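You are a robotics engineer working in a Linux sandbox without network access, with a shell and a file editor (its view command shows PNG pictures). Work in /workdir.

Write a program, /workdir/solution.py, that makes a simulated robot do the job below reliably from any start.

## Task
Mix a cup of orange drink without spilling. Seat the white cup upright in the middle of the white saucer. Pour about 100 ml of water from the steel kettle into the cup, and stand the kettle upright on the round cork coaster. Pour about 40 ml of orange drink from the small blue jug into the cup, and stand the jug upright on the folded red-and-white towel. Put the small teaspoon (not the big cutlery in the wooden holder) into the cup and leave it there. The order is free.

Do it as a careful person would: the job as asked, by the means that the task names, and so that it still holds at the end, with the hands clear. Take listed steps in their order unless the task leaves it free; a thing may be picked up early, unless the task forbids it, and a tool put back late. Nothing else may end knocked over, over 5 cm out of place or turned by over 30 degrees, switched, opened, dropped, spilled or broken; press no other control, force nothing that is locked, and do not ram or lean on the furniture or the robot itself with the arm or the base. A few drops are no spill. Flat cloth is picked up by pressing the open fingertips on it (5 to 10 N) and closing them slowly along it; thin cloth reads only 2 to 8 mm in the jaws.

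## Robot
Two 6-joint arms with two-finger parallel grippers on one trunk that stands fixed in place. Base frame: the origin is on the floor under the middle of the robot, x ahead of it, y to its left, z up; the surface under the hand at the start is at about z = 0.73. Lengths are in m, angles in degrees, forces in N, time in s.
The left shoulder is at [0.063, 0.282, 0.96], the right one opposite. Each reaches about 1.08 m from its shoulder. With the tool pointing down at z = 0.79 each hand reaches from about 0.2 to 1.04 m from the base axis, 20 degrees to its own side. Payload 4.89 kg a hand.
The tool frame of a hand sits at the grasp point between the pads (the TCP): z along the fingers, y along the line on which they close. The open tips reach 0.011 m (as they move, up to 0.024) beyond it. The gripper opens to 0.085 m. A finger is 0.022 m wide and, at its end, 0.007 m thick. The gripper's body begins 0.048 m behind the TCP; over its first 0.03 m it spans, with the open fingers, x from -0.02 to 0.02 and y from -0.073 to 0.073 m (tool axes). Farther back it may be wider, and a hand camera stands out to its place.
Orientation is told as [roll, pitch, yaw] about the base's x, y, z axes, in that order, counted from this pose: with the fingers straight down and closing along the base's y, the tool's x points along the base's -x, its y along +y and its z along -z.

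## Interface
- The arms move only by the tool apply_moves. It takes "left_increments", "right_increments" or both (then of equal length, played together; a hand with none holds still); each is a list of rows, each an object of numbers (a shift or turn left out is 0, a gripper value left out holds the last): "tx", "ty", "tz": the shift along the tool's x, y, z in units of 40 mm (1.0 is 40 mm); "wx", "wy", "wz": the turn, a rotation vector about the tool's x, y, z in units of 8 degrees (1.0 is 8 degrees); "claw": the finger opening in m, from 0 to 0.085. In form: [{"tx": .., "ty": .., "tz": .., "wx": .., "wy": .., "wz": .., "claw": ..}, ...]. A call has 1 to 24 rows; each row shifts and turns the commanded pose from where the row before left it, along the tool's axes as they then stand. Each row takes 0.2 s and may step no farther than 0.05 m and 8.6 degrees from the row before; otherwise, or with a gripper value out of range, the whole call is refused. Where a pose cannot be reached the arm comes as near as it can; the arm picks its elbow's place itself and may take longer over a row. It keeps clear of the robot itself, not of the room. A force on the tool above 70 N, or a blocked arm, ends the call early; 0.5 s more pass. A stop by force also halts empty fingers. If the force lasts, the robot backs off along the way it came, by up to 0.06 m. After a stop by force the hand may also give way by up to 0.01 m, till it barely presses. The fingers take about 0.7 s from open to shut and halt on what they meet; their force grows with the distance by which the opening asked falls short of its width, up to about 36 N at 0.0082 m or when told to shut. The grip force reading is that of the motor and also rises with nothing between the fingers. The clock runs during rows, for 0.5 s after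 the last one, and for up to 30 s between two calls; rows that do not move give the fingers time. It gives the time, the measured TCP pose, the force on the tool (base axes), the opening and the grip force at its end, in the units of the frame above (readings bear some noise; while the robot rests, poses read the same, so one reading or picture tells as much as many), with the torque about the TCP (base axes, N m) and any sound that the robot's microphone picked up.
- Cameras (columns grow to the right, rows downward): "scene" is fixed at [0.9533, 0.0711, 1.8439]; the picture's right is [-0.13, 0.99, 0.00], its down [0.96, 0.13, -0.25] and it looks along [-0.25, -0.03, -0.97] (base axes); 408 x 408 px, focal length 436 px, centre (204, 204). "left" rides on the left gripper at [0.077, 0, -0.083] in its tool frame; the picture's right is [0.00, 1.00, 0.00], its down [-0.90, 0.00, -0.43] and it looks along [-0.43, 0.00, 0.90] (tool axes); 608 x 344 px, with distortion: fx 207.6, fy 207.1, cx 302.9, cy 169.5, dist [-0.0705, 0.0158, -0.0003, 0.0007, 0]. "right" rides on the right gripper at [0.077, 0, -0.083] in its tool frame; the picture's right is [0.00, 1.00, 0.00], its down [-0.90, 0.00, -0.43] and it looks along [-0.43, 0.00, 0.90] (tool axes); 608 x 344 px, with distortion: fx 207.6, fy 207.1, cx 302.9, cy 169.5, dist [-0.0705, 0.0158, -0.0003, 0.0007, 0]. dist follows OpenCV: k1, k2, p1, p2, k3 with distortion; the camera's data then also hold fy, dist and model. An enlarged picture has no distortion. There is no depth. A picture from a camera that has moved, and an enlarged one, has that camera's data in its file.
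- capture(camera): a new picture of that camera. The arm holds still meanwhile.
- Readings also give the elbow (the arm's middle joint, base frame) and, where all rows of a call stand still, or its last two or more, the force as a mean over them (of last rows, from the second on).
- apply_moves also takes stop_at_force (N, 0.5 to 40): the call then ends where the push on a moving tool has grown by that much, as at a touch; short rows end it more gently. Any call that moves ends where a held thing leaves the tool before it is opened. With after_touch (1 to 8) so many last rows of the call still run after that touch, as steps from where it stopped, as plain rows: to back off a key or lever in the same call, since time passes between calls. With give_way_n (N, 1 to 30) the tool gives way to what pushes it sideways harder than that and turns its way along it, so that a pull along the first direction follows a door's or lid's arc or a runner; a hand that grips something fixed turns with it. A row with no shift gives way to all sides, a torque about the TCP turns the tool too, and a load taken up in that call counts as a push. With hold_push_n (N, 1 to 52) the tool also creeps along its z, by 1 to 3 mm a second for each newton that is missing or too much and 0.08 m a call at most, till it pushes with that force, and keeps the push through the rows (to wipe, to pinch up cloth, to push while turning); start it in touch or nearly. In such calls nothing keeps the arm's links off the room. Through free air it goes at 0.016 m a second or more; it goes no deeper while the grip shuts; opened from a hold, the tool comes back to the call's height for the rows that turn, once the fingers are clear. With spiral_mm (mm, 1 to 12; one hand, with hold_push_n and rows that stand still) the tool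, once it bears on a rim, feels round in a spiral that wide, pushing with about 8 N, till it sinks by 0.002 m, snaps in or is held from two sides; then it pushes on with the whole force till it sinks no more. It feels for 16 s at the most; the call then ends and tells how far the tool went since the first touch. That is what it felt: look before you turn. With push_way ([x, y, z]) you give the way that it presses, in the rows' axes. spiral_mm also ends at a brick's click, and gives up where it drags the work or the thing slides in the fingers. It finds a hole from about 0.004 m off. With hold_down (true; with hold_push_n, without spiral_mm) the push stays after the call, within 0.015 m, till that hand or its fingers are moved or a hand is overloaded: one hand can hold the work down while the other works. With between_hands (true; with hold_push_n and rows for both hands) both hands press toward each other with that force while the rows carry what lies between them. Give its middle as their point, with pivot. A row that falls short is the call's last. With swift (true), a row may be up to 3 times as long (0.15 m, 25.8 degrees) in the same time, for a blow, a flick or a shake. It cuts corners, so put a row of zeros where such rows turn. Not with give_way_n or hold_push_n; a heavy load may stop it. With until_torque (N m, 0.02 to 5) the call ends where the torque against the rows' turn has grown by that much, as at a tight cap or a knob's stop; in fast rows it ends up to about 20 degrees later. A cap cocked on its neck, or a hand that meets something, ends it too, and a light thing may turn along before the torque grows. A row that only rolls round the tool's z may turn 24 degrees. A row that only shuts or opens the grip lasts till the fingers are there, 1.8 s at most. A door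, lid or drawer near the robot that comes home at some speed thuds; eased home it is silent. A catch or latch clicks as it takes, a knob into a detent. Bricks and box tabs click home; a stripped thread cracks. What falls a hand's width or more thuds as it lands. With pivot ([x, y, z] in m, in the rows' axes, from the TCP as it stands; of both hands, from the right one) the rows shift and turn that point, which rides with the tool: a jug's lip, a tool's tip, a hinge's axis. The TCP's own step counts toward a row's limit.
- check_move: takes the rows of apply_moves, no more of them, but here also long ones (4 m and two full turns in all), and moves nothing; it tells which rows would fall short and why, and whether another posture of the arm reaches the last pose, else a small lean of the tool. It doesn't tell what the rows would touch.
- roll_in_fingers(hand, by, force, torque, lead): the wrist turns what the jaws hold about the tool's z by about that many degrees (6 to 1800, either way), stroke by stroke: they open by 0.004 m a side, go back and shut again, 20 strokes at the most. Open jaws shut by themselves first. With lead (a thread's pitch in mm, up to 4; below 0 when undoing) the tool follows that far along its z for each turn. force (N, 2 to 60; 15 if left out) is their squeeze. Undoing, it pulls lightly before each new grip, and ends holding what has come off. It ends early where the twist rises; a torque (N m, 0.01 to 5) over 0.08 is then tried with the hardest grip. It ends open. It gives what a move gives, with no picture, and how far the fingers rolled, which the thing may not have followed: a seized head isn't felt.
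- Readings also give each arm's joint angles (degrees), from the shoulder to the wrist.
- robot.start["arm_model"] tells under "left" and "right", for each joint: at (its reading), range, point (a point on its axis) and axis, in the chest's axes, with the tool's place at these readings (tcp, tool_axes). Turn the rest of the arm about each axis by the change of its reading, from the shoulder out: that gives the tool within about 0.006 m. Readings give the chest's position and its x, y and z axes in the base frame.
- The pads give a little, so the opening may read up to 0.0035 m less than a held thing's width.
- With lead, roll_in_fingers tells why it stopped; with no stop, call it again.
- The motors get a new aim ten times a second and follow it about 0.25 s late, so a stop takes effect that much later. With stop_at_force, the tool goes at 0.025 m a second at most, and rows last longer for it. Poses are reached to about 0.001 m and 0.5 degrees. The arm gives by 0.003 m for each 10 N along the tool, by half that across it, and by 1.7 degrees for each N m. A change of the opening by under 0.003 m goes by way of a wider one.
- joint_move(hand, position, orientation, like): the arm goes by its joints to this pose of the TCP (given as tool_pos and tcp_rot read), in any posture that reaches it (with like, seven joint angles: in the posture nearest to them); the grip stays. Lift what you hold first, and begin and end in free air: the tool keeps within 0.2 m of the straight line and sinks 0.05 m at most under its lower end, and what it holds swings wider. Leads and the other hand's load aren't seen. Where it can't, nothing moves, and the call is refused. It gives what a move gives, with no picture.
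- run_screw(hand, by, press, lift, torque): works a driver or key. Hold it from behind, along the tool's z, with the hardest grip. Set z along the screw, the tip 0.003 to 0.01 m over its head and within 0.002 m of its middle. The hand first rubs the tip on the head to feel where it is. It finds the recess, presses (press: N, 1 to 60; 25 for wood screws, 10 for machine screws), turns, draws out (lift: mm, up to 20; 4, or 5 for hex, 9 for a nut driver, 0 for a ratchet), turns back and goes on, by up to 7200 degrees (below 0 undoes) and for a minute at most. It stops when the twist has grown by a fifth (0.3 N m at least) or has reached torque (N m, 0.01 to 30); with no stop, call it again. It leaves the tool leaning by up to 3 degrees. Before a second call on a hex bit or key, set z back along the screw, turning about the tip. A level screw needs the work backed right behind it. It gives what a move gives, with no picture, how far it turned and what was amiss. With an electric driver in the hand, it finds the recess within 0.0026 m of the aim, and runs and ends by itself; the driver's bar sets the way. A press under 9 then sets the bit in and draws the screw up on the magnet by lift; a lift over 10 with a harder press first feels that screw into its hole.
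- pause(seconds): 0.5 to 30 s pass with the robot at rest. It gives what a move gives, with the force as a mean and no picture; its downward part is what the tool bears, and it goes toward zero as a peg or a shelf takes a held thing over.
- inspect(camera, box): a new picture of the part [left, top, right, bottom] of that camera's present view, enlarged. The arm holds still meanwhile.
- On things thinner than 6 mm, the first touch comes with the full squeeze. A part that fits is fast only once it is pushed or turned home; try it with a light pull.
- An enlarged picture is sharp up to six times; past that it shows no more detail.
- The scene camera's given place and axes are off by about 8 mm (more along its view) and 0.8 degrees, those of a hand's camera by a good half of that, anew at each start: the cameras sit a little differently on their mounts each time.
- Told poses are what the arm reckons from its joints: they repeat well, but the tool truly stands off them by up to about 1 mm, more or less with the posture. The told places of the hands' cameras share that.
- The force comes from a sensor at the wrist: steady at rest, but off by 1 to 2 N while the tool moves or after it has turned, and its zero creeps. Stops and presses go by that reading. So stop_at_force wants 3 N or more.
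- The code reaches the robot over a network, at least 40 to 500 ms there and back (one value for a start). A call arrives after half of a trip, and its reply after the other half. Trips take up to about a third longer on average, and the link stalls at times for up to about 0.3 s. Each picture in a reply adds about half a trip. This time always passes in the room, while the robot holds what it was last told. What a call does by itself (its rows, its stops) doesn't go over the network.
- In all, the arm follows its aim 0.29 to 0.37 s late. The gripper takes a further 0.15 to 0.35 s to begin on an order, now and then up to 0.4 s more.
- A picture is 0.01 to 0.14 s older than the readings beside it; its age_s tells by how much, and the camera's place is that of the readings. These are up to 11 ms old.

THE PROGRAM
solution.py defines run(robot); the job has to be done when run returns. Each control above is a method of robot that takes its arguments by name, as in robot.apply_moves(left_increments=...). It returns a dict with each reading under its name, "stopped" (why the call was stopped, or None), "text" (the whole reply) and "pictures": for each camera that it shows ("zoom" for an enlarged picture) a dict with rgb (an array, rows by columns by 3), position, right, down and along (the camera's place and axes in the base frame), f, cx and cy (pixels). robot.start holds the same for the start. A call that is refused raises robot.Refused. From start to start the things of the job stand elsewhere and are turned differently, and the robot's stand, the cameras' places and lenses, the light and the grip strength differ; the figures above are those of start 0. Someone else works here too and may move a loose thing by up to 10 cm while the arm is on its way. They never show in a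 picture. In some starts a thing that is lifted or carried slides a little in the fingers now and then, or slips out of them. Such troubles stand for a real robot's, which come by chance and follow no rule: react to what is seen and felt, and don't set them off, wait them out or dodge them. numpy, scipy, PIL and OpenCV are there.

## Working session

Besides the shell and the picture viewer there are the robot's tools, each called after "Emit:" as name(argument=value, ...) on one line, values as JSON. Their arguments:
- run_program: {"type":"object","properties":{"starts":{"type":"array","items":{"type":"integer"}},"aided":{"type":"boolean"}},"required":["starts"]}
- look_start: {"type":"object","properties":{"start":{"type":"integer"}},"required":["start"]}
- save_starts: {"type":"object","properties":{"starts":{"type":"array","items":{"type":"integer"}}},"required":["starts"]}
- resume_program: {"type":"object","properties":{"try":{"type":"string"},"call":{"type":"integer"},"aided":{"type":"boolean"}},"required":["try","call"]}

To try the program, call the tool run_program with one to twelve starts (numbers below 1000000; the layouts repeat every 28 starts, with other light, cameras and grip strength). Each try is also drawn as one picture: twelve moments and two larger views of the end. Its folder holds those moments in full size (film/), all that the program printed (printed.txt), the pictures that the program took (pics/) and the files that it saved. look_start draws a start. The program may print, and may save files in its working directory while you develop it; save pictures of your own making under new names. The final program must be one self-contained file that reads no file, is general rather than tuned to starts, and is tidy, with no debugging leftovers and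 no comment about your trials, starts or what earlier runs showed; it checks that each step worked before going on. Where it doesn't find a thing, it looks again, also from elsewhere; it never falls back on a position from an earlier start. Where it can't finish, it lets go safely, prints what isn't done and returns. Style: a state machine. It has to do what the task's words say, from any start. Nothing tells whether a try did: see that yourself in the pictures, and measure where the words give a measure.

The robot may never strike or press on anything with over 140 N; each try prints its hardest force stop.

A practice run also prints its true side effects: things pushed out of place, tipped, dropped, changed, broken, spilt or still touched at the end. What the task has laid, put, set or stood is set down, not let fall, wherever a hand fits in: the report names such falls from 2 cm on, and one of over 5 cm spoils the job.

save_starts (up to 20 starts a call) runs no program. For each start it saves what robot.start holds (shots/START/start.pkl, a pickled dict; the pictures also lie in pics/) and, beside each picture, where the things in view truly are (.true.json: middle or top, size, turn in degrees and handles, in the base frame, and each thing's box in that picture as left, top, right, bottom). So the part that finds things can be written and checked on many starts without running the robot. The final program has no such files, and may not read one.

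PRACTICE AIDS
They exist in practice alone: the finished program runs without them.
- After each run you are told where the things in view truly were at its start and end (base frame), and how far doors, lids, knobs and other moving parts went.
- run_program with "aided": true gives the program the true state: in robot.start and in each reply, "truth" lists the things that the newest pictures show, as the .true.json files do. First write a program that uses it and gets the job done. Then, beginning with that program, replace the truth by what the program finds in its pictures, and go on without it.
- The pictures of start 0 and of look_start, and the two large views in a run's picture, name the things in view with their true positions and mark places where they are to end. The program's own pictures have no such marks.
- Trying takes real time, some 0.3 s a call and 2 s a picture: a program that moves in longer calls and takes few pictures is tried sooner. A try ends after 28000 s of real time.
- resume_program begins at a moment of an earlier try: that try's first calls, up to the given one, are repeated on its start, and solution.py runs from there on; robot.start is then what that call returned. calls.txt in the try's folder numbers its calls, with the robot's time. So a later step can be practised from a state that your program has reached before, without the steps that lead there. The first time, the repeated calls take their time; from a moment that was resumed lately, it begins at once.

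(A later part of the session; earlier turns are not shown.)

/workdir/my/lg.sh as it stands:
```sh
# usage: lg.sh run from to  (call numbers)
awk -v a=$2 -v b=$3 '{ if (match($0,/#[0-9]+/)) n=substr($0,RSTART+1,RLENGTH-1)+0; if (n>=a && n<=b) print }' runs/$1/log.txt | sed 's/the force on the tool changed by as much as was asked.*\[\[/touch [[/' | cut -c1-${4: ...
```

```bash
cd /workdir; cat my/fake.py; cat my/t_own.py; ls my runs | head -150; nproc
```

```text
"""Offline kinematic dry run of the job with true poses."""
import sys,pickle,glob,time,json,os
src=''.join(open(f).read() for f in sorted(glob.glob('/workdir/src/*.py')))
open('/tmp/sol_fake.py','w').write(src)
exec(compile(src,'/tmp/sol_fake.py','exec'))
TN={'cup':('cup',0.015),'saucer':('saucer',0),'coaster':('coaster',0),'towel':('folded tea towel',0),'jug':('milk jug',0.0198),'kettle':('electric kettle',0.0365),'teaspoon':('teaspoon',0)}
def layout(n):
    tr={}
    for f in glob.glob(f'/workdir/shots/{n}/pics/*.true.json'):
        for t in json.load(open(f))['things']: tr[t['name']]=t
    out={}
    for k,(nm,o) in TN.items():
        if nm not in tr: return None
        t=tr[nm]; c=np.array(t.get('centre',t.get('top')))-o*heading(t['yaw']); c[2]=TABLE; out[k]=standing(c,t['yaw'])
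    return out
class FakeRobot:
    Refused=KeyError
    def __init__(s,n): s.start=pickle.load(open(f'/workdir/shots/{n}/start.pkl','rb'))
    def pause(s,**k): return {}
def setq(arm,q):
    r=arm.link.reading; P=arm.frames(q[None])[4][0]
    r[arm.side+'_joint angles']=np.insert(q,2,0); r[arm.side+'_tool_pos']=P[:3,3]
    r[arm.side+'_tcp_rot']=Rotation.from_matrix(P[:3,:3]@TOOL_DOWN).as_euler('xyz',degrees=True)
LOG=[]; W={}; time.sleep=lambda s:None
def follow(arm,path,pace=FAST,touch=None):
    lim=arm.limits.copy(); arm.limits=lim+[-3,3]
    q=arm.solve(path,arm.flipped); arm.limits=lim
    if q is None: raise Trouble('FAKE unreachable')
    d,a=apart(path[:-1],path[1:]); arm.link.reading['time_s']+=0.2*np.maximum(d/(min(pace[0],0.005) if touch else pace[0]),a/pace[1]).sum()+1.3
    hit=False
    if touch and arm.hold and pace is CREEP and not isinstance(arm.hold.thing,Spoon): q=arm.solve(raised(path[-1],0.012)[None],arm.flipped); hit=True
    setq(arm,q[-1])
    if arm.hold:
        th=arm.hold.thing; th.pose=arm.pose@np.linalg.inv(arm.hold.grasp.pose); W['true'][th.name]=th.pose
        if hasattr(th,'lip'): W['tilt'][th.name]=max(W['tilt'].get(th.name,0),tilt_of(th.pose))
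    return hit
def grip(arm,o):
    e=W['job'].hands.engaged
    arm.link.reading[arm.side+'_grip_width']=o if o>0 else np.mean(e.thing.widths)
def switch(arm): setq(arm,arm.solve((arm.home if arm.flipped else arm.flipped_home)[None],not arm.flipped)[0])
Arm.follow,Arm.grip,Arm.switch_wrist=follow,grip,switch
def snap(s,arm,t,h): W['pics']+=1; s.link.reading['time_s']+=0.8
Eyes.snap=snap
Eyes.match=lambda s,th,v,lo,hi:(W['true'][th.name],1.0)
far_edge=lambda v: W['wall']
def fit(th,v,p,*a,**k): return W['true'][th.name],np.eye(4),1.0
def handle_shows(a,b,p): return True
def fit_rim(v,p,s): return W['true']['cup'],1.0
def liquid_volume(v,p,l): return max(0,W['tilt'].get('jug',0)-58)*4.5+max(0,W['tilt'].get('kettle',0)-64)*25
_take=Hands.take
def take(s,h):
    g=h.grasp.pose; LOG.append(f"{h.thing.name} {h.arm.side[0]}"+(f" y{wrap(yaw_of(h.thing.pose)):.0f} "+','.join(f'{v*10:.0f}' for v in g[:3,2]) if h.thing.name in('kettle','jug') else '')); return _take(s,h)
Hands.take=take
_dose=Hands.dose
def dose(s,arm,az,v):
    w=s.room.partner(arm); e=(w.pose@CAMERA_MOUNT)[:3,3]-s.planner.cup.place
    LOG.append(f"az{wrap(az):.0f} eye{wrap(bearing(e)-az):.0f}/{math.degrees(math.acos(unit(e)[2])):.0f}/{e[2]:.2f}"); return _dose(s,arm,az,v)
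Hands.dose=dose
_lp=Planner.landing_post
def lp(s,h,w):
    p=_lp(s,h,w)
    if p[0]<=0: LOG.append('NOPOST')
    return p
Planner.landing_post=lp
import builtins
def print(*a):
    if 'holds' not in a[0]: LOG.append('!! '+' '.join(map(str,a)))
def dry(n,true=None,wall=None):
    true=dict(true or layout(n)); wall=wall or WALLS[n%28][0]
    true.setdefault('cutlery holder',standing((wall-0.055,WALLS[n%28][1],TABLE),0))
    LOG.clear(); W.update(true=true,tilt={},pics=0,wall=wall)
    W['job']=j=Job(FakeRobot(n)); t=time.time(); j.run()
    return f"{n}: cpu {time.time()-t:.0f} sim {j.link.time:.0f} pics {W['pics']} | "+'; '.join(f'{k}'+(f' x{len(list(g))}' if k[0]=='!' else '') for k,g in itertools.groupby(l for l in LOG if 'Not done' not in l))+(' FAIL' if any('Not done' in l for l in LOG) else '')
WALLS=pickle.load(open('/workdir/my/walls.pkl','rb')) if os.path.exists('/workdir/my/walls.pkl') else None
if __name__=='__main__':
    for n in map(int,sys.argv[1:]): builtins.print(dry(n),flush=True)
exec(open('/workdir/my/v.py').read())
import re
cup.near=[lathe((25,0),(33.5,10),(39,20),(42,30),(43.5,40),(44.7,50),(46.4,63),(45,64))]
PLAY={'cup':(0.004,0.004,0.008,5,5,5),'jug':(0.005,0.001,0.008,1,8,3)}
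def track(th,v,P,g):
    pivot=g[:3,3]; axis=g[:3,1]; best,bp,k=0.4,None,0
    for drop,swing in sorted(itertools.product((0,0.01,0.02,0.03,0.04),(0,15,-15,30,-30)),key=lambda s:s[0]*1000+abs(s[1])):
        k+=1
        p,_,sh=fit(th,[v],P@turn_about(pivot,axis,swing)@pose_of(-Z*drop),PLAY[th.name],pivot=pivot,spans=(0.012,0.006,0.003,0.002),parts=getattr(th,'near',None))
        if sh>best: best,bp=sh+0.02,p
        if best>0.9: break
    return best,bp,k
ims=[]
for d in sys.argv[1:]:
    r=Run(d); out=[]
    for m in re.finditer(r'#(\d+) OWN (\S+) .* (cup|jug) ',open(r.d+'/log.txt').read()):
        n=int(m[1]); th=cup if m[3]=='cup' else jug; v=r.view(n); P=v.m['poses'][th.name][0]; T=v.m['true'][th.name]
        if T[2,3]<0.5: continue
        g=np.linalg.inv(P)@v.m['tools'][v.m['side']]; t=time.time(); sh,p,k=track(th,v,P,g)
        print(d,n,m[2],th.name,f'{sh:.2f} k{k} {time.time()-t:.1f}s',None if p is None else ((p-T)[:3,3]*1000).round(),None if p is None else f'tilt {tilt_of(p):.1f} true {tilt_of(T):.1f}')
        if p is not None and ('22' in d or sh<0.8):
            im=cv2.resize(np.clip(v.colour**0.7*170,0,255).astype(np.uint8),None,fx=2,fy=2,interpolation=cv2.INTER_CUBIC)
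            for q in v.project(carried(p,outline(v,getattr(th,'near',th.parts),p)[0])): cv2.circle(im,tuple((q*2+.5).round().astype(int).tolist()),2,(0,255,0),-1)
            ims.append(cv2.resize(im[:,250:950],(300,300),interpolation=cv2.INTER_AREA))
sheet(ims[:20],5)
my:
all.sh
build.sh
dev.py
e1.py
e10.py
e11.py
e12.py
e2.py
e3.py
e4.py
e5.py
e6.py
e7.py
e8.py
e9.py
ed.py
fake.py
lg.sh
m.png
mont.py
rect.py
shapefit.py
sheet.py
sheet0.png
sheet1.png
sheet2.png
show.py
show2.py
t.py
t_find.py
t_hold.py
t_j.py
t_k.py
t_k2.py
t_level.py
t_own.py
t_sv.py
t_towel.py
t_tr.py
t_w1.py
t_w2.py
t_w3.py
t_w4.py
t_walls.py
t_why.py
tab.py
tab2.py
v.py
walls.pkl
x_base.py
x_deep.py
x_own.py

runs:
003_start17
004_start24
005_start22
006_start22
007_start22
008_start22
009_start1
010_start1
011_start1
012_start1
013_start0
013_start10
014_start12
014_start20
014_start26
014_start3
014_start36
014_start5
015_start20
016_start0
016_start27
016_start5
017_start0
017_start1
017_start10
017_start12
017_start15
017_start2
017_start22
017_start4
017_start5
017_start6
018_start10
018_start15
018_start22
018_start4
019_start5
2
```

```bash
cd /workdir; for s in 0 1 2 4 5 6 10 12 15 22; do echo "=== $s"; grep -E "PRINT|========" runs/017_start$s/log.txt | cut -c1-150 | head -24; done
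```

```text
=== 0
   0.0 #0 survey ======== real 0
  58.2 #22 calibrate ======== real 220
 131.4 #41 seat_cup ======== real 359
 182.2 #60 pour_drink ======== real 480
 297.0 #117 PRINT The cup holds 39 ml of drink.
 297.0 #117 park_jug ======== real 1026
 340.2 #132 pour_water ======== real 1118
 344.4 #134 PRINT pour_water: no pinch can turn the kettle
 344.4 #134 recover ======== real 1130
 353.1 #135 survey ======== real 1144
 410.8 #156 pour_water ======== real 1296
 444.2 #158 PRINT pour_water: no pinch can turn the kettle
 444.2 #158 recover ======== real 1344
 452.5 #159 survey ======== real 1356
 508.3 #180 pour_water ======== real 1517
 687.7 #268 PRINT The cup holds 96 ml of water.
 687.7 #268 park_kettle ======== real 2774
 731.0 #282 add_spoon ======== real 2862
 779.4 #299 verify ======== real 2973
 800.3 #306 finish ======== real 3017
=== 1
   0.0 #0 survey ======== real 0
  17.2 #10 calibrate ======== real 84
  66.5 #29 seat_cup ======== real 195
 113.2 #48 pour_drink ======== real 313
 201.0 #101 PRINT The cup holds 39 ml of drink.
 201.0 #101 park_jug ======== real 780
 227.1 #112 PRINT park_jug: the left arm did not get through: it fell short
 227.1 #112 recover ======== real 853
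 228.0 #113 PRINT recover: the left arm did not get through: it fell short
 228.0 #113 recover ======== real 855
 228.9 #114 PRINT recover: the left arm did not get through: it fell short
 228.9 #114 recover ======== real 857
 229.7 #115 PRINT recover: the left arm did not get through: it fell short
 229.7 #115 recover ======== real 859
 230.6 #116 PRINT recover: the left arm did not get through: it fell short
 230.6 #116 recover ======== real 862
 231.4 #117 PRINT recover: the left arm did not get through: it fell short
 231.4 #117 give_up ======== real 864
 231.4 #117 PRINT Not done: stand the jug on the towel
 231.4 #117 PRINT Not done: pour the water
 231.4 #117 PRINT Not done: stand the kettle on the coaster
 231.4 #117 PRINT Not done: put the teaspoon into the cup
=== 2
   0.0 #0 survey ======== real 0
  59.5 #22 calibrate ======== real 190
 134.4 #41 seat_cup ======== real 330
 190.0 #60 pour_drink ======== real 447
 358.3 #121 PRINT The cup holds 38 ml of drink.
 358.3 #121 park_jug ======== real 1073
 372.3 #125 PRINT park_jug: the towel is not where it was
 372.3 #125 recover ======== real 1103
 398.9 #132 survey ======== real 1155
 459.3 #153 park_jug ======== real 1302
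 543.6 #174 pour_water ======== real 1459
 677.2 #255 PRINT The cup holds 101 ml of water.
 677.2 #255 park_kettle ======== real 2712
 792.0 #287 add_spoon ======== real 2936
 841.4 #304 verify ======== real 3058
 861.9 #311 finish ======== real 3108
=== 4
   0.0 #0 survey ======== real 0
  54.8 #22 calibrate ======== real 210
 122.9 #41 seat_cup ======== real 336
 181.3 #62 pour_drink ======== real 469
 219.7 #72 PRINT pour_drink: the jug slipped out of the left hand
 219.7 #72 recover ======== real 571
 234.7 #76 survey ======== real 644
 286.5 #97 pour_drink ======== real 838
 333.9 #106 PRINT pour_drink: the jug is not where it was
 333.9 #106 recover ======== real 925
 338.5 #107 survey ======== real 932
 393.3 #128 pour_drink ======== real 1107
 441.4 #137 PRINT pour_drink: the jug is not where it was
 441.4 #137 recover ======== real 1202
 445.9 #138 survey ======== real 1209
 500.2 #159 pour_drink ======== real 1373
 552.4 #169 PRINT pour_drink: the jug is not where it was
 552.4 #169 recover ======== real 1489
 557.4 #170 survey ======== real 1494
 611.5 #191 pour_drink ======== real 1641
 650.7 #199 PRINT pour_drink: the jug is not where it was
 650.7 #199 recover ======== real 1718
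 655.8 #200 survey ======== real 1729
 709.8 #221 park_jug ======== real 1905
=== 5
   0.0 #0 survey ======== real 0
  51.9 #22 calibrate ======== real 208
 117.0 #41 seat_cup ======== real 332
 162.3 #59 pour_drink ======== real 439
 265.1 #126 PRINT The cup holds 41 ml of drink.
 265.1 #126 park_jug ======== real 987
 297.6 #139 pour_water ======== real 1059
 420.2 #244 PRINT The cup holds 106 ml of water.
 420.2 #244 park_kettle ======== real 2190
 442.8 #252 PRINT park_kettle: joint_move was refused: the controller broke the call off; the robot may have moved
 442.8 #252 recover ======== real 2871
 447.8 #253 PRINT recover: the right arm did not get through: it fell short
 447.8 #253 recover ======== real 2964
 447.8 #253 survey ======== real 2964
=== 6
   0.0 #0 survey ======== real 0
  54.8 #22 calibrate ======== real 217
 124.5 #41 seat_cup ======== real 362
 176.0 #60 pour_drink ======== real 492
 326.2 #118 PRINT The cup holds 37 ml of drink.
 326.2 #118 park_jug ======== real 1069
 364.2 #132 pour_water ======== real 1148
 478.6 #215 PRINT The cup holds 96 ml of water.
 478.6 #215 park_kettle ======== real 2001
 521.6 #229 add_spoon ======== real 2132
 571.0 #246 verify ======== real 2295
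 587.9 #253 finish ======== real 2353
=== 10
   0.0 #0 survey ======== real 0
  53.1 #22 calibrate ======== real 160
 118.6 #41 seat_cup ======== real 287
 179.8 #61 PRINT seat_cup: the saucer is not where it was
 179.8 #61 recover ======== real 471
 208.6 #70 survey ======== real 548
 261.5 #91 seat_cup ======== real 710
 294.4 #94 PRINT seat_cup: no hold reaches the cup
 294.4 #94 recover ======== real 784
 322.1 #95 survey ======== real 820
 371.7 #116 seat_cup ======== real 956
 406.4 #119 PRINT seat_cup: no hold reaches the cup
 406.4 #119 recover ======== real 1014
 424.4 #120 survey ======== real 1033
 475.9 #141 seat_cup ======== real 1152
 507.6 #144 PRINT seat_cup: no hold reaches the cup
 507.6 #144 recover ======== real 1224
 533.3 #145 survey ======== real 1254
 585.0 #166 seat_cup ======== real 1378
 618.5 #169 PRINT seat_cup: no hold reaches the cup
 618.5 #169 recover ======== real 1440
 642.1 #170 survey ======== real 1469
 692.8 #191 park_jug ======== real 1612
 745.0 #201 PRINT park_jug: the towel is not where it was
=== 12
   0.0 #0 survey ======== real 0
  52.6 #22 calibrate ======== real 181
 122.7 #41 seat_cup ======== real 322
 169.0 #60 pour_drink ======== real 429
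 258.7 #113 PRINT The cup holds 37 ml of drink.
 258.7 #113 park_jug ======== real 882
 298.6 #128 pour_water ======== real 966
 302.5 #130 PRINT pour_water: no pinch can turn the kettle
 302.5 #130 recover ======== real 985
 312.6 #131 survey ======== real 1000
 363.2 #152 pour_water ======== real 1135
 394.0 #154 PRINT pour_water: no pinch can turn the kettle
 394.0 #154 recover ======== real 1187
 404.2 #155 survey ======== real 1201
 456.7 #176 pour_water ======== real 1336
 487.6 #178 PRINT pour_water: no pinch can turn the kettle
 487.6 #178 recover ======== real 1390
 498.0 #179 survey ======== real 1401
 550.1 #200 pour_water ======== real 1526
 578.9 #202 PRINT pour_water: no pinch can turn the kettle
 578.9 #202 recover ======== real 1567
 587.4 #203 survey ======== real 1580
 643.0 #224 pour_water ======== real 1728
 670.2 #226 PRINT pour_water: no pinch can turn the kettle
=== 15
   0.0 #0 survey ======== real 0
  54.1 #22 calibrate ======== real 211
 121.3 #41 seat_cup ======== real 346
 173.0 #60 pour_drink ======== real 464
 273.9 #120 PRINT The cup holds 36 ml of drink.
 273.9 #120 park_jug ======== real 1025
 288.3 #124 PRINT park_jug: the towel is not where it was
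 288.3 #124 recover ======== real 1057
 310.8 #131 survey ======== real 1095
 363.9 #152 park_jug ======== real 1231
 422.0 #163 PRINT park_jug: the towel is not where it was
 422.0 #163 recover ======== real 1330
 444.5 #170 survey ======== real 1379
 498.9 #191 park_jug ======== real 1522
 555.7 #202 PRINT park_jug: the towel is not where it was
 555.7 #202 recover ======== real 1632
 577.8 #209 survey ======== real 1673
 630.0 #230 park_jug ======== real 1803
 685.9 #241 PRINT park_jug: the towel is not where it was
 685.9 #241 recover ======== real 1906
 708.1 #248 survey ======== real 1957
 759.7 #269 park_jug ======== real 2103
 840.2 #290 pour_water ======== real 2288
 864.7 #297 PRINT pour_water: the fingers missed the kettle
=== 22
   0.0 #0 survey ======== real 0
  51.4 #22 calibrate ======== real 210
 116.4 #41 seat_cup ======== real 344
 167.8 #59 pour_drink ======== real 469
 239.5 #108 PRINT The cup holds 36 ml of drink.
 239.5 #108 park_jug ======== real 883
 239.5 #108 PRINT park_jug: no way back for the jug
 239.5 #108 recover ======== real 885
 242.0 #109 PRINT recover: no way back for the jug
 242.0 #109 recover ======== real 890
 243.0 #110 PRINT recover: no way back for the jug
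 243.0 #110 recover ======== real 892
 244.1 #111 PRINT recover: no way back for the jug
 244.1 #111 recover ======== real 894
 245.2 #112 PRINT recover: no way back for the jug
 245.2 #112 recover ======== real 897
 246.2 #113 PRINT recover: no way back for the jug
 246.2 #113 give_up ======== real 899
 252.1 #116 PRINT Not done: stand the jug on the towel
 252.1 #116 PRINT Not done: pour the water
 252.1 #116 PRINT Not done: stand the kettle on the coaster
 252.1 #116 PRINT Not done: put the teaspoon into the cup
```

```bash
cd /workdir; bash my/lg.sh 017_start0 0 1000 150 | grep -v "^    " | cut -c1-150 | head -170
```

```text
   0.0 #0 survey ======== real 0
  58.2 #22 survey wall 1.097 missing []
  58.2 #22 calibrate ======== real 220
 106.6 #31 calibrate left 1.0 [2.125 1.089 7.638] saucer [0.856 0.222 0.73 ] y-8 t0.0 err[ 1  0 -6]
 131.4 #41 calibrate right 1.0 [ 1.345 -1.022 -6.906] saucer [0.857 0.222 0.73 ] y-9 t0.0 err[ 2  0 -6]
 131.4 #41 seat_cup ======== real 359
 143.9 #45 spot True 0.97 1.0 cup [0.639 0.228 0.73 ] y-161 t0.0 err[1 0 0] dy0.4 true_t0.0
 143.9 #45 spot False 0.46 0.1 saucer [0.857 0.222 0.73 ] y-9 t0.0 err[ 2  0 -6]
 149.5 #48 glance True rim0.78 cup [0.64  0.229 0.73 ] y-161 t0.0 err[2 1 0] dy0.4 true_t0.0
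 155.4 #50 take left w0.006 F[-0.2 -0.3 -0.2] z[-0.06  -0.103 -0.993] cup [0.64  0.229 0.73 ] y-161 t0.0 err[0 1 0] dy4.4 true_t0.0
 164.2 #53 spot True 0.61 1.0 saucer [0.856 0.222 0.73 ] y3 t0.0 err[ 1  0 -6]
 169.8 #55 STOP stopped in row 15 (left hand): touch [[0.0, 0.2, -1.6], [0.7, 0.3, -0.4]]
 169.8 #55 lower touch True dz [ 0.537 -0.693  4.824] F[ 0.   0.2 -1.6] w0.006 cup [0.857 0.221 0.74 ] y-161 t0.3 err[0 1 4] dy4.5 true_t1.0
 182.2 #60 spot True 0.68 rim0.90 cup [0.859 0.219 0.735] y-161 t0.0 err[ 1 -1  0] dy4.4 true_t0.0
 182.2 #60 spot True 0.56 0.99 saucer [0.857 0.222 0.73 ] y0 t0.0 err[ 2  0 -6]
 182.2 #60 pour_drink ======== real 480
 193.1 #63 spot True 0.83 0.91 jug [ 0.556 -0.021  0.73 ] y82 t0.0 err[2 1 0] dy-0.3 true_t0.0
 208.8 #67 glance True 0.6 jug [ 0.554 -0.021  0.73 ] y82 t0.0 err[0 1 0] dy-0.3 true_t0.0
 216.6 #69 take left w0.0708 F[ 0.3  0.2 -0.4] z[-0.305 -0.    -0.952] jug [ 0.554 -0.021  0.73 ] y82 t0.0 err[0 1 0] dy-0.3 true_t0.0
 225.4 #71 find_rim rim0.96 cup [0.859 0.221 0.735] y-161 t0.0 err[1 1 0] dy4.4 true_t0.0
 234.5 #74 track False 0.36 jug [0.941 0.309 0.768] y48 t18.0 err[ 0  1 10] dy0.0 true_t17.0 w0.0668
 239.0 #76 track True 0.62 jug [0.929 0.299 0.79 ] y48 t23.6 err[-1 -2 24] dy0.0 true_t31.0 w0.0668
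 244.3 #78 track True 0.78 jug [0.949 0.32  0.799] y48 t53.5 err[2 0 2] dy0.9 true_t54.0 w0.0668
 244.3 #79 find_rim rim0.92 cup [0.859 0.221 0.735] y-161 t0.0 err[1 2 0] dy4.4 true_t0.0
 244.3 #79 dose az -132 eye [-0.    -0.33   0.344]
 248.5 #81 gauge 0.0 ml rim0.92
 248.5 #81 tip 2.5
 250.9 #83 track True 0.79 jug [0.942 0.313 0.809] y48 t56.4 err[1 1 2] dy-0.1 true_t56.0 w0.0668
 250.9 #84 gauge 0.0 ml rim0.89
 250.9 #84 tip 2.3
 254.0 #86 track True 0.81 jug [0.942 0.314 0.811] y48 t58.3 err[3 0 2] dy1.1 true_t58.0 w0.0668
 254.0 #87 gauge 0.0 ml rim0.90
 254.0 #87 tip 2.3
 257.2 #89 track True 0.8 jug [0.943 0.314 0.814] y48 t61.6 err[2 0 1] dy0.6 true_t61.0 w0.0668
 257.2 #90 gauge 8.3 ml rim0.91
 257.2 #90 tip 1.8
 260.2 #92 track True 0.79 jug [0.944 0.313 0.814] y48 t63.7 err[2 1 0] dy0.6 true_t62.0 w0.0668
 260.2 #93 gauge 22.1 ml rim0.94
 260.2 #93 tip -8.0
 268.9 #96 gauge 30.9 ml rim0.91
 268.9 #96 tip 3.5
 271.3 #98 track True 0.8 jug [0.942 0.312 0.809] y48 t57.5 err[2 0 2] dy0.1 true_t58.0 w0.0668
 271.3 #99 gauge 31.0 ml rim0.90
 271.3 #99 tip 2.9
 274.4 #101 track True 0.82 jug [0.943 0.315 0.814] y48 t61.8 err[1 1 1] dy-0.2 true_t61.0 w0.0668
 274.4 #102 gauge 30.9 ml rim0.93
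 274.4 #102 tip 1.8
 277.4 #104 track True 0.78 jug [0.944 0.314 0.814] y48 t63.7 err[2 0 2] dy0.7 true_t63.0 w0.0668
 277.4 #105 gauge 31.4 ml rim0.93
 277.4 #105 tip 1.7
 280.3 #107 track True 0.85 jug [0.943 0.314 0.815] y48 t65.0 err[1 1 1] dy-0.3 true_t64.0 w0.0668
 280.3 #108 gauge 38.8 ml rim0.94
 280.3 #108 tip -8.0
 286.4 #111 gauge 38.5 ml rim0.92
 289.9 #113 track True 0.9 jug [0.938 0.308 0.809] y48 t42.2 err[1 1 1] dy-1.0 true_t42.0 w0.0652
 293.3 #115 track True 0.76 jug [0.937 0.308 0.8  ] y48 t32.3 err[2 0 1] dy-0.1 true_t32.0 w0.0652
 297.0 #117 track True 0.72 jug [0.941 0.31  0.782] y48 t17.9 err[ 1 -1  2] dy-0.3 true_t17.0 w0.0652
 297.0 #117 PRINT The cup holds 39 ml of drink.
 297.0 #117 park_jug ======== real 1026
 315.2 #122 spot True 0.67 0.57 towel [ 0.577 -0.252  0.73 ] y86 t0.0 err[ 1 -4  0]
 317.5 #124 track True 0.6 jug [ 0.575 -0.249  0.77 ] y48 t1.3 err[4 2 1] dy-0.5 true_t1.0 w0.0652
 324.4 #126 STOP stopped in row 16 (left hand): touch [[0.1, 0.2, -2.7], [0.7, 0.3, -0.2]]
 324.4 #126 lower touch True dz [ 0.117 -0.667 -0.152] F[ 0.1  0.2 -2.7] w0.0652 jug [ 0.575 -0.252  0.746] y47 t0.3 err[3 2 0] dy-0.5 true_t1.0
 340.2 #132 spot True 0.88 0.94 jug [ 0.575 -0.254  0.746] y48 t0.0 err[ 2  0 -1] dy0.1 true_t0.0
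 340.2 #132 spot True 0.62 0.42 towel [ 0.579 -0.251  0.73 ] y86 t0.0 err[ 3 -3  0]
 340.2 #132 pour_water ======== real 1118
 344.4 #134 spot True 0.8 0.91 kettle [ 0.922 -0.107  0.73 ] y-12 t0.0 err[2 0 1] dy0.1 true_t0.0
 344.4 #134 PRINT pour_water: no pinch can turn the kettle
 344.4 #134 recover ======== real 1130
 353.1 #135 survey ======== real 1144
 410.8 #156 survey wall 1.100 missing []
 410.8 #156 pour_water ======== real 1296
 444.2 #158 spot True 0.8 0.91 kettle [ 0.922 -0.107  0.73 ] y-12 t0.0 err[2 0 1] dy0.2 true_t0.0
 444.2 #158 PRINT pour_water: no pinch can turn the kettle
 444.2 #158 recover ======== real 1344
 452.5 #159 survey ======== real 1356
 508.3 #180 survey wall 1.103 missing []
 508.3 #180 pour_water ======== real 1517
 540.4 #182 spot True 0.8 0.89 kettle [ 0.922 -0.107  0.73 ] y-12 t0.0 err[2 0 1] dy0.3 true_t0.0
 550.2 #185 glance True 0.46 kettle [ 0.921 -0.107  0.73 ] y-12 t0.0 err[0 1 1] dy0.3 true_t0.0
 557.3 #187 take right w0.0428 F[ 2.7  3.3 -0.3] z[ 0.489  0.208 -0.847] kettle [ 0.921 -0.107  0.73 ] y-12 t0.0 err[ 3  3 -1] dy-0.7 true_t0.0
 574.9 #193 spot True 0.83 0.83 kettle [ 0.908 -0.116  0.73 ] y-49 t0.0 err[2 0 1] dy-0.5 true_t0.0
 592.3 #198 glance True 0.54 kettle [ 0.905 -0.115  0.73 ] y-49 t0.0 err[0 1 1] dy-0.5 true_t0.0
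 599.8 #200 take right w0.0288 F[-1.7  1.5 -0.3] z[0. 1. 0.] kettle [ 0.905 -0.115  0.73 ] y-49 t0.0 err[-2  2  1] dy-0.5 true_t0.0
 604.4 #202 find_rim rim0.99 cup [0.862 0.219 0.735] y-161 t0.0 err[ 3 -1  0] dy4.4 true_t0.0
 608.9 #204 track True 0.75 kettle [0.913 0.036 0.822] y-71 t20.7 err[-2  2  5] dy0.8 true_t21.2 w0.0344
 613.0 #206 track True 0.81 kettle [0.929 0.027 0.816] y-73 t34.1 err[ 2 -1  2] dy0.2 true_t33.9 w0.0348
 616.8 #208 track True 0.78 kettle [0.926 0.034 0.815] y-72 t43.7 err[5 0 2] dy-0.5 true_t43.7 w0.032
 616.8 #209 find_rim rim0.88 cup [0.861 0.22  0.735] y-161 t0.0 err[3 0 0] dy4.4 true_t0.0
 616.8 #209 dose az 108 eye [-0.273  0.078  0.386]
 621.1 #211 gauge 37.9 ml rim0.88
 621.1 #211 tip 5.0
 624.6 #213 track True 0.77 kettle [0.924 0.032 0.818] y-73 t44.9 err[3 0 1] dy-0.4 true_t44.8 w0.0296
 624.6 #214 gauge 37.8 ml rim0.89
 624.6 #214 tip 5.0
 628.2 #216 track True 0.81 kettle [0.926 0.03  0.817] y-74 t46.2 err[ 6 -1  0] dy-0.6 true_t45.5 w0.0276
 628.2 #217 gauge 38.1 ml rim0.88
 628.2 #217 tip 5.0
 631.7 #219 track True 0.83 kettle [0.925 0.021 0.818] y-74 t49.5 err[ 7 -1  0] dy-0.6 true_t49.2 w0.0268
 631.7 #220 gauge 38.1 ml rim0.90
 631.7 #220 tip 5.0
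 635.2 #222 track True 0.81 kettle [0.924 0.014 0.822] y-74 t54.2 err[ 6 -1 -1] dy0.2 true_t53.9 w0.0272
 635.2 #223 gauge 38.1 ml rim0.89
 635.2 #223 tip 3.5
 638.5 #225 track True 0.81 kettle [0.927 0.013 0.826] y-73 t57.3 err[ 7 -2 -2] dy0.4 true_t56.6 w0.0276
 638.5 #226 gauge 38.1 ml rim0.84
 638.5 #226 tip 2.4
 641.7 #228 track True 0.81 kettle [0.927 0.012 0.827] y-73 t59.1 err[ 5 -1  0] dy0.5 true_t59.3 w0.0276
 641.7 #229 gauge 38.1 ml rim0.85
 641.7 #229 tip 1.8
 644.6 #231 track True 0.82 kettle [0.926 0.01  0.828] y-73 t60.9 err[ 6 -1 -1] dy0.5 true_t60.6 w0.0276
 644.6 #232 gauge 38.1 ml rim0.86
 644.6 #232 tip 1.1
 647.4 #234 track True 0.79 kettle [0.927 0.01  0.829] y-73 t61.9 err[ 5 -1  0] dy0.4 true_t61.8 w0.028
 647.4 #235 gauge 38.1 ml rim0.88
 647.4 #235 tip 1.1
 650.1 #237 track True 0.82 kettle [0.926 0.009 0.832] y-73 t63.1 err[6 0 0] dy-0.2 true_t63.1 w0.028
 650.1 #238 gauge 38.1 ml rim0.86
 650.1 #238 tip 1.1
 652.7 #240 track True 0.83 kettle [0.925 0.009 0.831] y-74 t63.9 err[6 0 1] dy-0.5 true_t64.1 w0.028
 652.7 #241 gauge 38.2 ml rim0.84
 652.7 #241 tip 1.1
 655.6 #243 track True 0.86 kettle [0.926 0.009 0.832] y-73 t65.0 err[6 0 0] dy-0.4 true_t65.0 w0.0284
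 655.6 #244 gauge 34.6 ml rim0.86
 655.6 #244 tip 1.1
 658.2 #246 track True 0.87 kettle [0.924 0.009 0.832] y-73 t66.0 err[ 6 -1 -1] dy-0.5 true_t65.5 w0.0284
 658.2 #247 gauge 38.7 ml rim0.86
 658.2 #247 tip 1.0
 661.0 #249 track True 0.89 kettle [0.926 0.008 0.833] y-73 t67.1 err[ 6 -1 -1] dy-0.2 true_t66.6 w0.0284
 661.0 #250 gauge 41.7 ml rim0.82
 661.0 #250 tip 1.0
 663.8 #252 track True 0.88 kettle [0.924 0.009 0.833] y-73 t67.9 err[6 0 0] dy-0.3 true_t67.7 w0.0284
 663.8 #253 gauge 67.5 ml rim0.85
 663.8 #253 tip 0.5
 666.3 #255 track True 0.91 kettle [0.926 0.008 0.835] y-73 t68.8 err[ 6 -1 -1] dy-0.1 true_t68.4 w0.0284
 666.3 #256 gauge 90.5 ml rim0.86
 666.3 #256 tip 0.5
 668.8 #258 track True 0.92 kettle [0.923 0.008 0.836] y-73 t69.2 err[ 5 -1 -1] dy-0.3 true_t68.5 w0.0284
 668.8 #259 gauge 116.1 ml rim0.85
 668.8 #259 tip -8.0
 675.9 #262 gauge 134.8 ml rim0.86
 680.0 #264 track True 0.78 kettle [0.924 0.02  0.832] y-72 t47.8 err[3 0 1] dy-0.4 true_t47.6 w0.0284
 683.9 #266 track True 0.78 kettle [0.923 0.027 0.827] y-72 t35.0 err[3 0 2] dy0.1 true_t34.7 w0.0288
 687.7 #268 track True 0.79 kettle [0.924 0.015 0.818] y-77 t27.7 err[3 0 2] dy0.1 true_t27.8 w0.0324
 687.7 #268 PRINT The cup holds 96 ml of water.
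 687.7 #268 park_kettle ======== real 2774
 696.7 #271 spot True 0.87 0.6 coaster [ 0.73  -0.059  0.73 ] y-17 t0.0 err[ 4 -3  0]
 699.8 #273 track True 0.82 kettle [ 0.741 -0.074  0.77 ] y-47 t7.2 err[2 0 1] dy-0.2 true_t7.1 w0.0364
 707.5 #275 STOP stopped in row 18 (right hand): touch [[0.8, -0.1, 0.0], [1.6, -0.6, -8.0]]
 707.5 #275 lower touch True dz [-1.858  1.677  3.41 ] F[ 1.6 -0.6 -8. ] w0.0368 kettle [ 0.728 -0.057  0.739] y-47 t1.4 err[ 3 -1  3] dy-0.1 true_t1.
 731.0 #282 spot True 0.79 0.83 kettle [ 0.727 -0.059  0.736] y-46 t0.0 err[3 0 1] dy-0.4 true_t0.0
 731.0 #282 spot False 0.04 0.0 coaster [ 0.729 -0.058  0.73 ] y-13 t0.0 err[ 3 -3  0]
 731.0 #282 add_spoon ======== real 2862
 741.6 #285 spot True 0.59 rim0.95 cup [0.86  0.219 0.735] y-161 t0.0 err[ 1 -1  0] dy4.4 true_t0.0
 745.9 #287 spot True 0.71 0.68 teaspoon [0.543 0.369 0.73 ] y123 t0.0 err[ 2 -2  0] dy-0.1 true_t0.0
 752.2 #290 glance True 0.74 teaspoon [0.543 0.37  0.73 ] y123 t0.0 err[ 2 -1  0] dy-0.1 true_t0.0
 758.9 #292 take left w0.0088 F[-0.4 -0.3  1. ] z[-0. -0. -1.] teaspoon [0.543 0.37  0.73 ] y123 t0.0 err[ 0 -1 -1] dy1.9 true_t5.0
 770.7 #295 lower touch False dz [0.567 0.065 0.548] F[-0.3  0.3 -0.2] w0.0088 teaspoon [0.88  0.188 0.789] y123 t46.1 err[ 1 -3  0] dy2.7 true_t43.0
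 779.4 #299 spot True 0.65 rim0.95 cup [0.86  0.219 0.735] y-161 t0.0 err[ 1 -1  0] dy4.4 true_t0.0
 779.4 #299 verify ======== real 2973
 783.1 #301 spot True 0.66 rim0.95 cup [0.859 0.219 0.735] y-161 t0.0 err[ 1 -1  0] dy4.4 true_t0.0
 783.1 #301 spot True 0.54 0.97 saucer [0.857 0.222 0.73 ] y-1 t0.0 err[ 2  0 -6]
 795.9 #304 spot True 0.8 0.84 kettle [ 0.727 -0.059  0.736] y-46 t0.0 err[3 0 1] dy-0.4 true_t0.0
 795.9 #304 spot False 0.04 0.0 coaster [ 0.729 -0.058  0.73 ] y-13 t0.0 err[ 3 -3  0]
 800.3 #306 spot True 0.9 0.92 jug [ 0.575 -0.254  0.746] y48 t0.0 err[ 2  0 -1] dy0.1 true_t0.0
 800.3 #306 spot True 0.63 0.42 towel [ 0.58  -0.251  0.73 ] y86 t0.0 err[ 4 -3  0]
 800.3 #306 finish ======== real 3017
```

```bash
cd /workdir; bash my/lg.sh 017_start5 139 300 170 | grep -v "gauge\| tip " | cut -c1-170 | (head -14; echo ...; tail -12); sed -n 244,256p runs/017_start5/calls.txt | cut -c1-200; cat my/x_own.py; cat my/v.py
```

```text
 297.6 #139 spot True 0.95 0.86 jug [ 0.572 -0.341  0.746] y-179 t0.0 err[-1  0 -1] dy0.3 true_t0.0
 297.6 #139 spot True 0.62 0.42 towel [ 0.574 -0.341  0.73 ] y71 t0.0 err[-1 -1  0]
 297.6 #139 pour_water ======== real 1059
 301.3 #141 spot True 0.76 0.82 kettle [ 0.926 -0.182  0.73 ] y110 t0.0 err[0 1 1] dy0.1 true_t0.0
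 321.3 #146 glance True 0.53 kettle [ 0.928 -0.183  0.73 ] y110 t0.0 err[1 0 1] dy0.1 true_t0.0
 328.5 #148 take right w0.0283 F[ 1.2  0.  -0.5] z[ 0. -1.  0.] kettle [ 0.928 -0.183  0.73 ] y110 t0.0 err[ 3 -1  1] dy0.1 true_t0.0
 337.0 #150 find_rim rim0.91 cup [0.729 0.156 0.735] y-90 t0.0 err[-1 -1  0] dy-2.2 true_t0.0
 345.6 #153 track True 0.78 kettle [0.49  0.136 0.798] y172 t32.7 err[-4 -9  0] dy-2.3 true_t33.9 w0.0431
 349.6 #155 track True 0.84 kettle [0.531 0.156 0.816] y-180 t33.7 err[-3 -7  0] dy-1.6 true_t35.2 w0.0431
 352.6 #157 track True 0.78 kettle [0.524 0.161 0.818] y-179 t47.2 err[-1 -4  1] dy-0.8 true_t48.2 w0.0423
 352.6 #158 find_rim rim0.95 cup [0.728 0.155 0.735] y-90 t0.0 err[-1 -2  0] dy-2.2 true_t0.0
 352.6 #158 dose az 0 eye [0.142 0.251 0.386]
 357.8 #162 track True 0.79 kettle [0.53  0.159 0.821] y-178 t47.5 err[-1 -5  1] dy-1.2 true_t48.1 w0.0375
 360.3 #165 track True 0.79 kettle [0.517 0.15  0.82 ] y-177 t51.5 err[-1 -4  0] dy-0.9 true_t51.9 w0.0364
...
244 420.4 s inspect
245 424.6 s apply_moves
246 428.2 s apply_moves
247 429.6 s apply_moves
248 430.9 s apply_moves
249 434.4 s apply_moves
250 438.9 s apply_moves
251 442.8 s apply_moves
252 447.8 s apply_moves
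253 450.7 s apply_moves
254 450.8 s inspect

def run(robot):
    _S['t0'] = _time.time()
    for t in robot.start.get('truth') or []: _S['truth'][t['name']] = t
    j = Job(robot); _S['link'] = j.link
    try:
        for t in j.room.things:
            P = _true(t)
            if P is not None: t.pose = standing((*P[:2, 3], TABLE), yaw_of(P))
        j.room.floor = TABLE; j.room.wall = 1.04
        for th in (j.cup, j.jug):
            hold = next(j.planner.holds(th, th.grasps())); arm = hold.arm
            if np.allclose(j.eyes.mount_errors[arm.side], np.eye(4)): j.eyes.calibrate(arm, j.cup.support)
            j.hands.take(hold); O = th.pose
            def shot(what): j.eyes.frame(arm, th); log('OWN', what, arm.opening, arm.read('ft_force'), _err(th))
            shot('closed')
            j.hands.carry(arm, line(O, raised(O, 0.035)), SLOW); shot('lifted')
            if arm.hold and th is j.jug:
                j.hands.carry(arm, line(th.pose, raised(O, 0.06) @ turn(Y, -40)), SLOW); shot('tilted')
                j.hands.carry(arm, line(th.pose, raised(O, 0.035)), SLOW); shot('back')
            j.hands.lower(arm, O); T = arm.pose; g = arm.hold
            for s in (0.008, 0.016, 0.028):
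                arm.forget(); arm.grip(hold.grasp.opening); arm.move(raised(T, s), SLOW); arm.grip(0); th.pose = raised(O, s); shot(f'slid{s}')
            th.pose = O; j.hands.let_go()
    except Exception:
        log(traceback.format_exc())
    finally:
        pickle.dump(_S['views'], open('views.pkl', 'wb'))
import sys,pickle,glob,time
for f in ('10_head','20_things','30_sight'): exec(open(f'/workdir/src/{f}.py').read())
cup,saucer,coaster,towel,jug,kettle,spoon=Cup(),Saucer(),Coaster(),Towel(),Jug(),Kettle(),Spoon()
TN={'cup':('cup',0.015),'saucer':('saucer',0),'coaster':('coaster',0),'towel':('folded tea towel',0),'jug':('milk jug',0.0198),'kettle':('electric kettle',0.0365),'teaspoon':('teaspoon',0)}
def true_pose(tr,th):
    n,o=TN[th.name]; t=tr[n]; c=np.array(t.get('centre',t.get('top')))-o*heading(t['yaw']); c[2]=TABLE
    return standing(c,t['yaw'])
def draw(view,th,pose,im=None,col=(0,255,0),k=2):
    if im is None: im=cv2.resize(np.clip(view.colour*140,0,255).astype(np.uint8),None,fx=k,fy=k,interpolation=cv2.INTER_CUBIC)
    pts,_=outline(view,th.parts,pose)
    for p in view.project(carried(pose,pts)): cv2.circle(im,tuple(((p+0.5)*k-0.5).round().astype(int).tolist()),1,col,-1)
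    return im
def crop(view,im,point,half,k=2,size=400):
    p=(view.project(point)+0.5)*k; h=half*view.scale(point)*k; s=size/(2*h)
    return cv2.warpAffine(im,np.array([[s,0,size/2-s*p[0]],[0,s,size/2-s*p[1]]]),(size,size))
def sheet(ims,cols,out='/workdir/my/m.png'):
    ims=list(ims)
    while len(ims)%cols: ims.append(ims[0]*0)
    cv2.imwrite(out,np.vstack([np.hstack(ims[i:i+cols]) for i in range(0,len(ims),cols)])[...,::-1])
def calib(d,side,keys=None):
    wood=wood_colour([v['pic'] for n,v in d['views'].items() if n.startswith('survey_'+side)][0])
    vs=[View(v['pic'],np.eye(4),wood) for n,v in d['views'].items() if n.startswith('cal_'+side)]
    P=true_pose(d['truth'],saucer)
    p,m,s=fit(saucer,vs,P,(0.02,0.02,0,0,0,0),ON_MOUNT,spans=(0.015,0.008,0.004,0.002))
    return wood,m,p,s,len(vs)
np.set_printoptions(precision=2,suppress=True,linewidth=150)
def rectify(view,pose,e1,e2,r1,r2,res=0.00025,grid=0.01,origin=(0,0,0),gain=140,gamma=1.0):
    a=np.arange(r1[0],r1[1],res); b=np.arange(r2[1],r2[0],-res); A,B=np.meshgrid(a,b)
    P=carried(pose,(np.array(origin)+A[...,None]*e1+B[...,None]*e2).reshape(-1,3)).reshape(*A.shape,3)
    im=np.clip(cv2.remap(view.colour,view.project(P).astype(np.float32),None,cv2.INTER_LINEAR)**gamma*gain,0,255).astype(np.uint8); ov=im.copy()
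    for g in np.arange(math.ceil(r1[0]/grid),r1[1]/grid):
        x=int(round((g*grid-r1[0])/res)); cv2.line(ov,(x,0),(x,len(b)),(0,255,0),1); cv2.putText(im,str(int(g*grid*1000)),(x+2,12),0,0.35,(255,255,0),1)
    for g in np.arange(math.ceil(r2[0]/grid),r2[1]/grid):
        y=int(round((r2[1]-g*grid)/res)); cv2.line(ov,(0,y),(len(a),y),(0,255,0),1); cv2.putText(im,str(int(g*grid*1000)),(2,y-2),0,0.35,(255,255,0),1)
    return cv2.addWeighted(im,0.75,ov,0.25,0)
def hcat(ims):
    H=max(i.shape[0] for i in ims); return np.hstack([np.pad(i,((0,H-i.shape[0]),(0,0),(0,0))) for i in ims])
def vcat(ims):
    W=max(i.shape[1] for i in ims); return np.vstack([np.pad(i,((0,0),(0,W-i.shape[1]),(0,0))) for i in ims])
def save(im,out='/workdir/my/m.png'): cv2.imwrite(out,im[...,::-1])
def load(f):
    d=pickle.load(open(f,'rb')); C={s:calib(d,s) for s in ('left','right')}
    return d,{n:View(v['pic'],C[v['side']][1],C[v['side']][0]) for n,v in d['views'].items()}
import json,os
class Run:
    def __init__(s,d):
        s.d=d if d.startswith('runs') else 'runs/'+d; s.meta=pickle.load(open(s.d+'/views.pkl','rb')); s.files=sorted(glob.glob(s.d+'/pics/*zoom*.png'))
        s.idx={m['n']:i for i,m in enumerate(s.meta)}
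    def pic(s,n):
        f=s.files[s.idx[n]]; p=json.load(open(f[:-4]+'.json')); p['rgb']=cv2.imread(f)[...,::-1]; return p
    def view(s,n):
        m=s.meta[s.idx[n]]; v=View(s.pic(n),m['mount'],m['wood']); v.hidden=np.unpackbits(m['hidden'])[:v.hidden.size].reshape(v.hidden.shape); v.m=m; return v
```

```bash
cd /workdir; python my/t_own.py 018_start4 018_start10 018_start15 018_start22 2>&1 | cut -c1-120
```

```text
018_start4 15 closed cup 0.92 k2 0.3s [-0.  0.  2.] tilt 1.1 true 0.0
018_start4 17 lifted cup 0.89 k25 3.5s [-0.  0.  2.] tilt 0.7 true 0.0
018_start4 23 slid0.008 cup 0.94 k5 0.4s [-0.  0.  2.] tilt 0.7 true 0.0
018_start4 27 slid0.016 cup 0.89 k25 2.6s [-1. -1.  2.] tilt 0.2 true 0.0
018_start4 31 slid0.028 cup 0.91 k10 1.3s [-0.  0.  2.] tilt 0.8 true 0.0
018_start4 39 closed jug 0.75 k25 5.3s [-4. -2.  4.] tilt 3.1 true 0.0
018_start4 41 lifted jug 0.71 k25 6.7s [-4. -2.  4.] tilt 2.0 true 0.0
018_start4 43 tilted jug 0.79 k25 6.8s [-1. -1.  4.] tilt 40.0 true 40.0
018_start4 45 back jug 0.68 k25 5.3s [-3. -2.  3.] tilt 1.2 true 0.0
018_start4 51 slid0.008 jug 0.80 k25 5.2s [-4. -1.  3.] tilt 1.2 true 0.0
018_start4 55 slid0.016 jug 0.77 k25 5.2s [2. 2. 2.] tilt 3.1 true 0.0
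018_start4 59 slid0.028 jug 0.89 k25 4.0s [ 3. -1.  1.] tilt 2.6 true 0.0
018_start10 15 closed cup 0.85 k25 4.0s [-3.  1. -1.] tilt 3.7 true 0.0
018_start10 17 lifted cup 0.87 k25 4.0s [-4.  0. -2.] tilt 2.9 true 0.0
018_start10 23 slid0.008 cup 0.91 k1 0.1s [-0. -0.  1.] tilt 0.8 true 0.0
018_start10 27 slid0.016 cup 0.87 k25 3.9s [ 1. -1.  2.] tilt 0.5 true 0.0
018_start10 31 slid0.028 cup 0.80 k25 3.0s [ 2. -1.  2.] tilt 0.6 true 0.0
018_start10 49 closed jug 0.73 k25 4.5s [-3. -2.  3.] tilt 0.5 true 0.0
018_start10 51 lifted jug 0.74 k25 4.7s [-1. -1.  2.] tilt 1.2 true 0.0
018_start10 53 tilted jug 0.74 k25 4.0s [-1. -1.  5.] tilt 41.2 true 40.0
018_start10 55 back jug 0.76 k25 4.7s [-4. -3.  3.] tilt 3.0 true 0.0
018_start10 61 slid0.008 jug 0.79 k25 5.7s [-2. -1.  3.] tilt 0.7 true 0.0
018_start10 65 slid0.016 jug 0.82 k25 5.6s [-1. -2.  3.] tilt 0.4 true 0.0
018_start10 69 slid0.028 jug 0.90 k15 3.5s [-2. -1.  1.] tilt 0.2 true 0.0
018_start15 15 closed cup 0.91 k2 0.2s [-4.  0. -0.] tilt 3.2 true 0.0
018_start15 17 lifted cup 0.86 k25 4.8s [-2.  0.  0.] tilt 0.2 true 1.0
018_start15 23 slid0.008 cup 0.93 k18 2.9s [-2.  1.  0.] tilt 1.7 true 0.0
018_start15 27 slid0.016 cup 0.88 k25 4.4s [-2.  0.  0.] tilt 1.8 true 0.0
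018_start15 31 slid0.028 cup 0.80 k25 4.8s [-0. -0.  2.] tilt 0.4 true 0.0
018_start15 40 closed jug 0.68 k25 4.8s [ 1. -3.  3.] tilt 1.1 true 0.0
018_start15 42 lifted jug 0.66 k25 5.8s [0. 0. 1.] tilt 1.0 true 0.0
018_start15 44 tilted jug 0.78 k25 4.1s [-1.  0.  3.] tilt 40.9 true 40.0
018_start15 46 back jug 0.69 k25 4.7s [-1.  0.  1.] tilt 0.8 true 1.0
018_start15 52 slid0.008 jug 0.76 k25 4.1s [-3.  1.  1.] tilt 2.4 true 0.0
018_start15 56 slid0.016 jug 0.76 k25 4.0s [-2.  1.  1.] tilt 2.0 true 0.0
018_start15 60 slid0.028 jug 0.87 k25 5.1s [-0. -1.  1.] tilt 0.5 true 0.0
018_start22 15 closed cup 0.91 k1 0.1s [-0. -1.  2.] tilt 0.3 true 0.0
018_start22 17 lifted cup 0.98 k1 0.1s [-0. -2.  3.] tilt 2.3 true 2.0
018_start22 23 slid0.008 cup 0.88 k25 3.7s [-0. -1.  3.] tilt 1.0 true 1.0
018_start22 27 slid0.016 cup 0.90 k25 3.4s [-1. -0.  2.] tilt 0.6 true 0.0
018_start22 31 slid0.028 cup 0.96 k6 1.1s [-2. -2.  3.] tilt 1.3 true 0.0
018_start22 49 closed jug 0.82 k25 4.4s [ 3. -2.  2.] tilt 1.3 true 0.0
018_start22 51 lifted jug 0.81 k25 5.1s [ 3. -2.  2.] tilt 1.1 true 0.0
018_start22 53 tilted jug 0.75 k25 3.6s [ 2. -0.  0.] tilt 11.6 true 11.0
018_start22 55 back jug 0.89 k25 3.6s [-32.  23.  18.] tilt 23.7 true 25.0
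```

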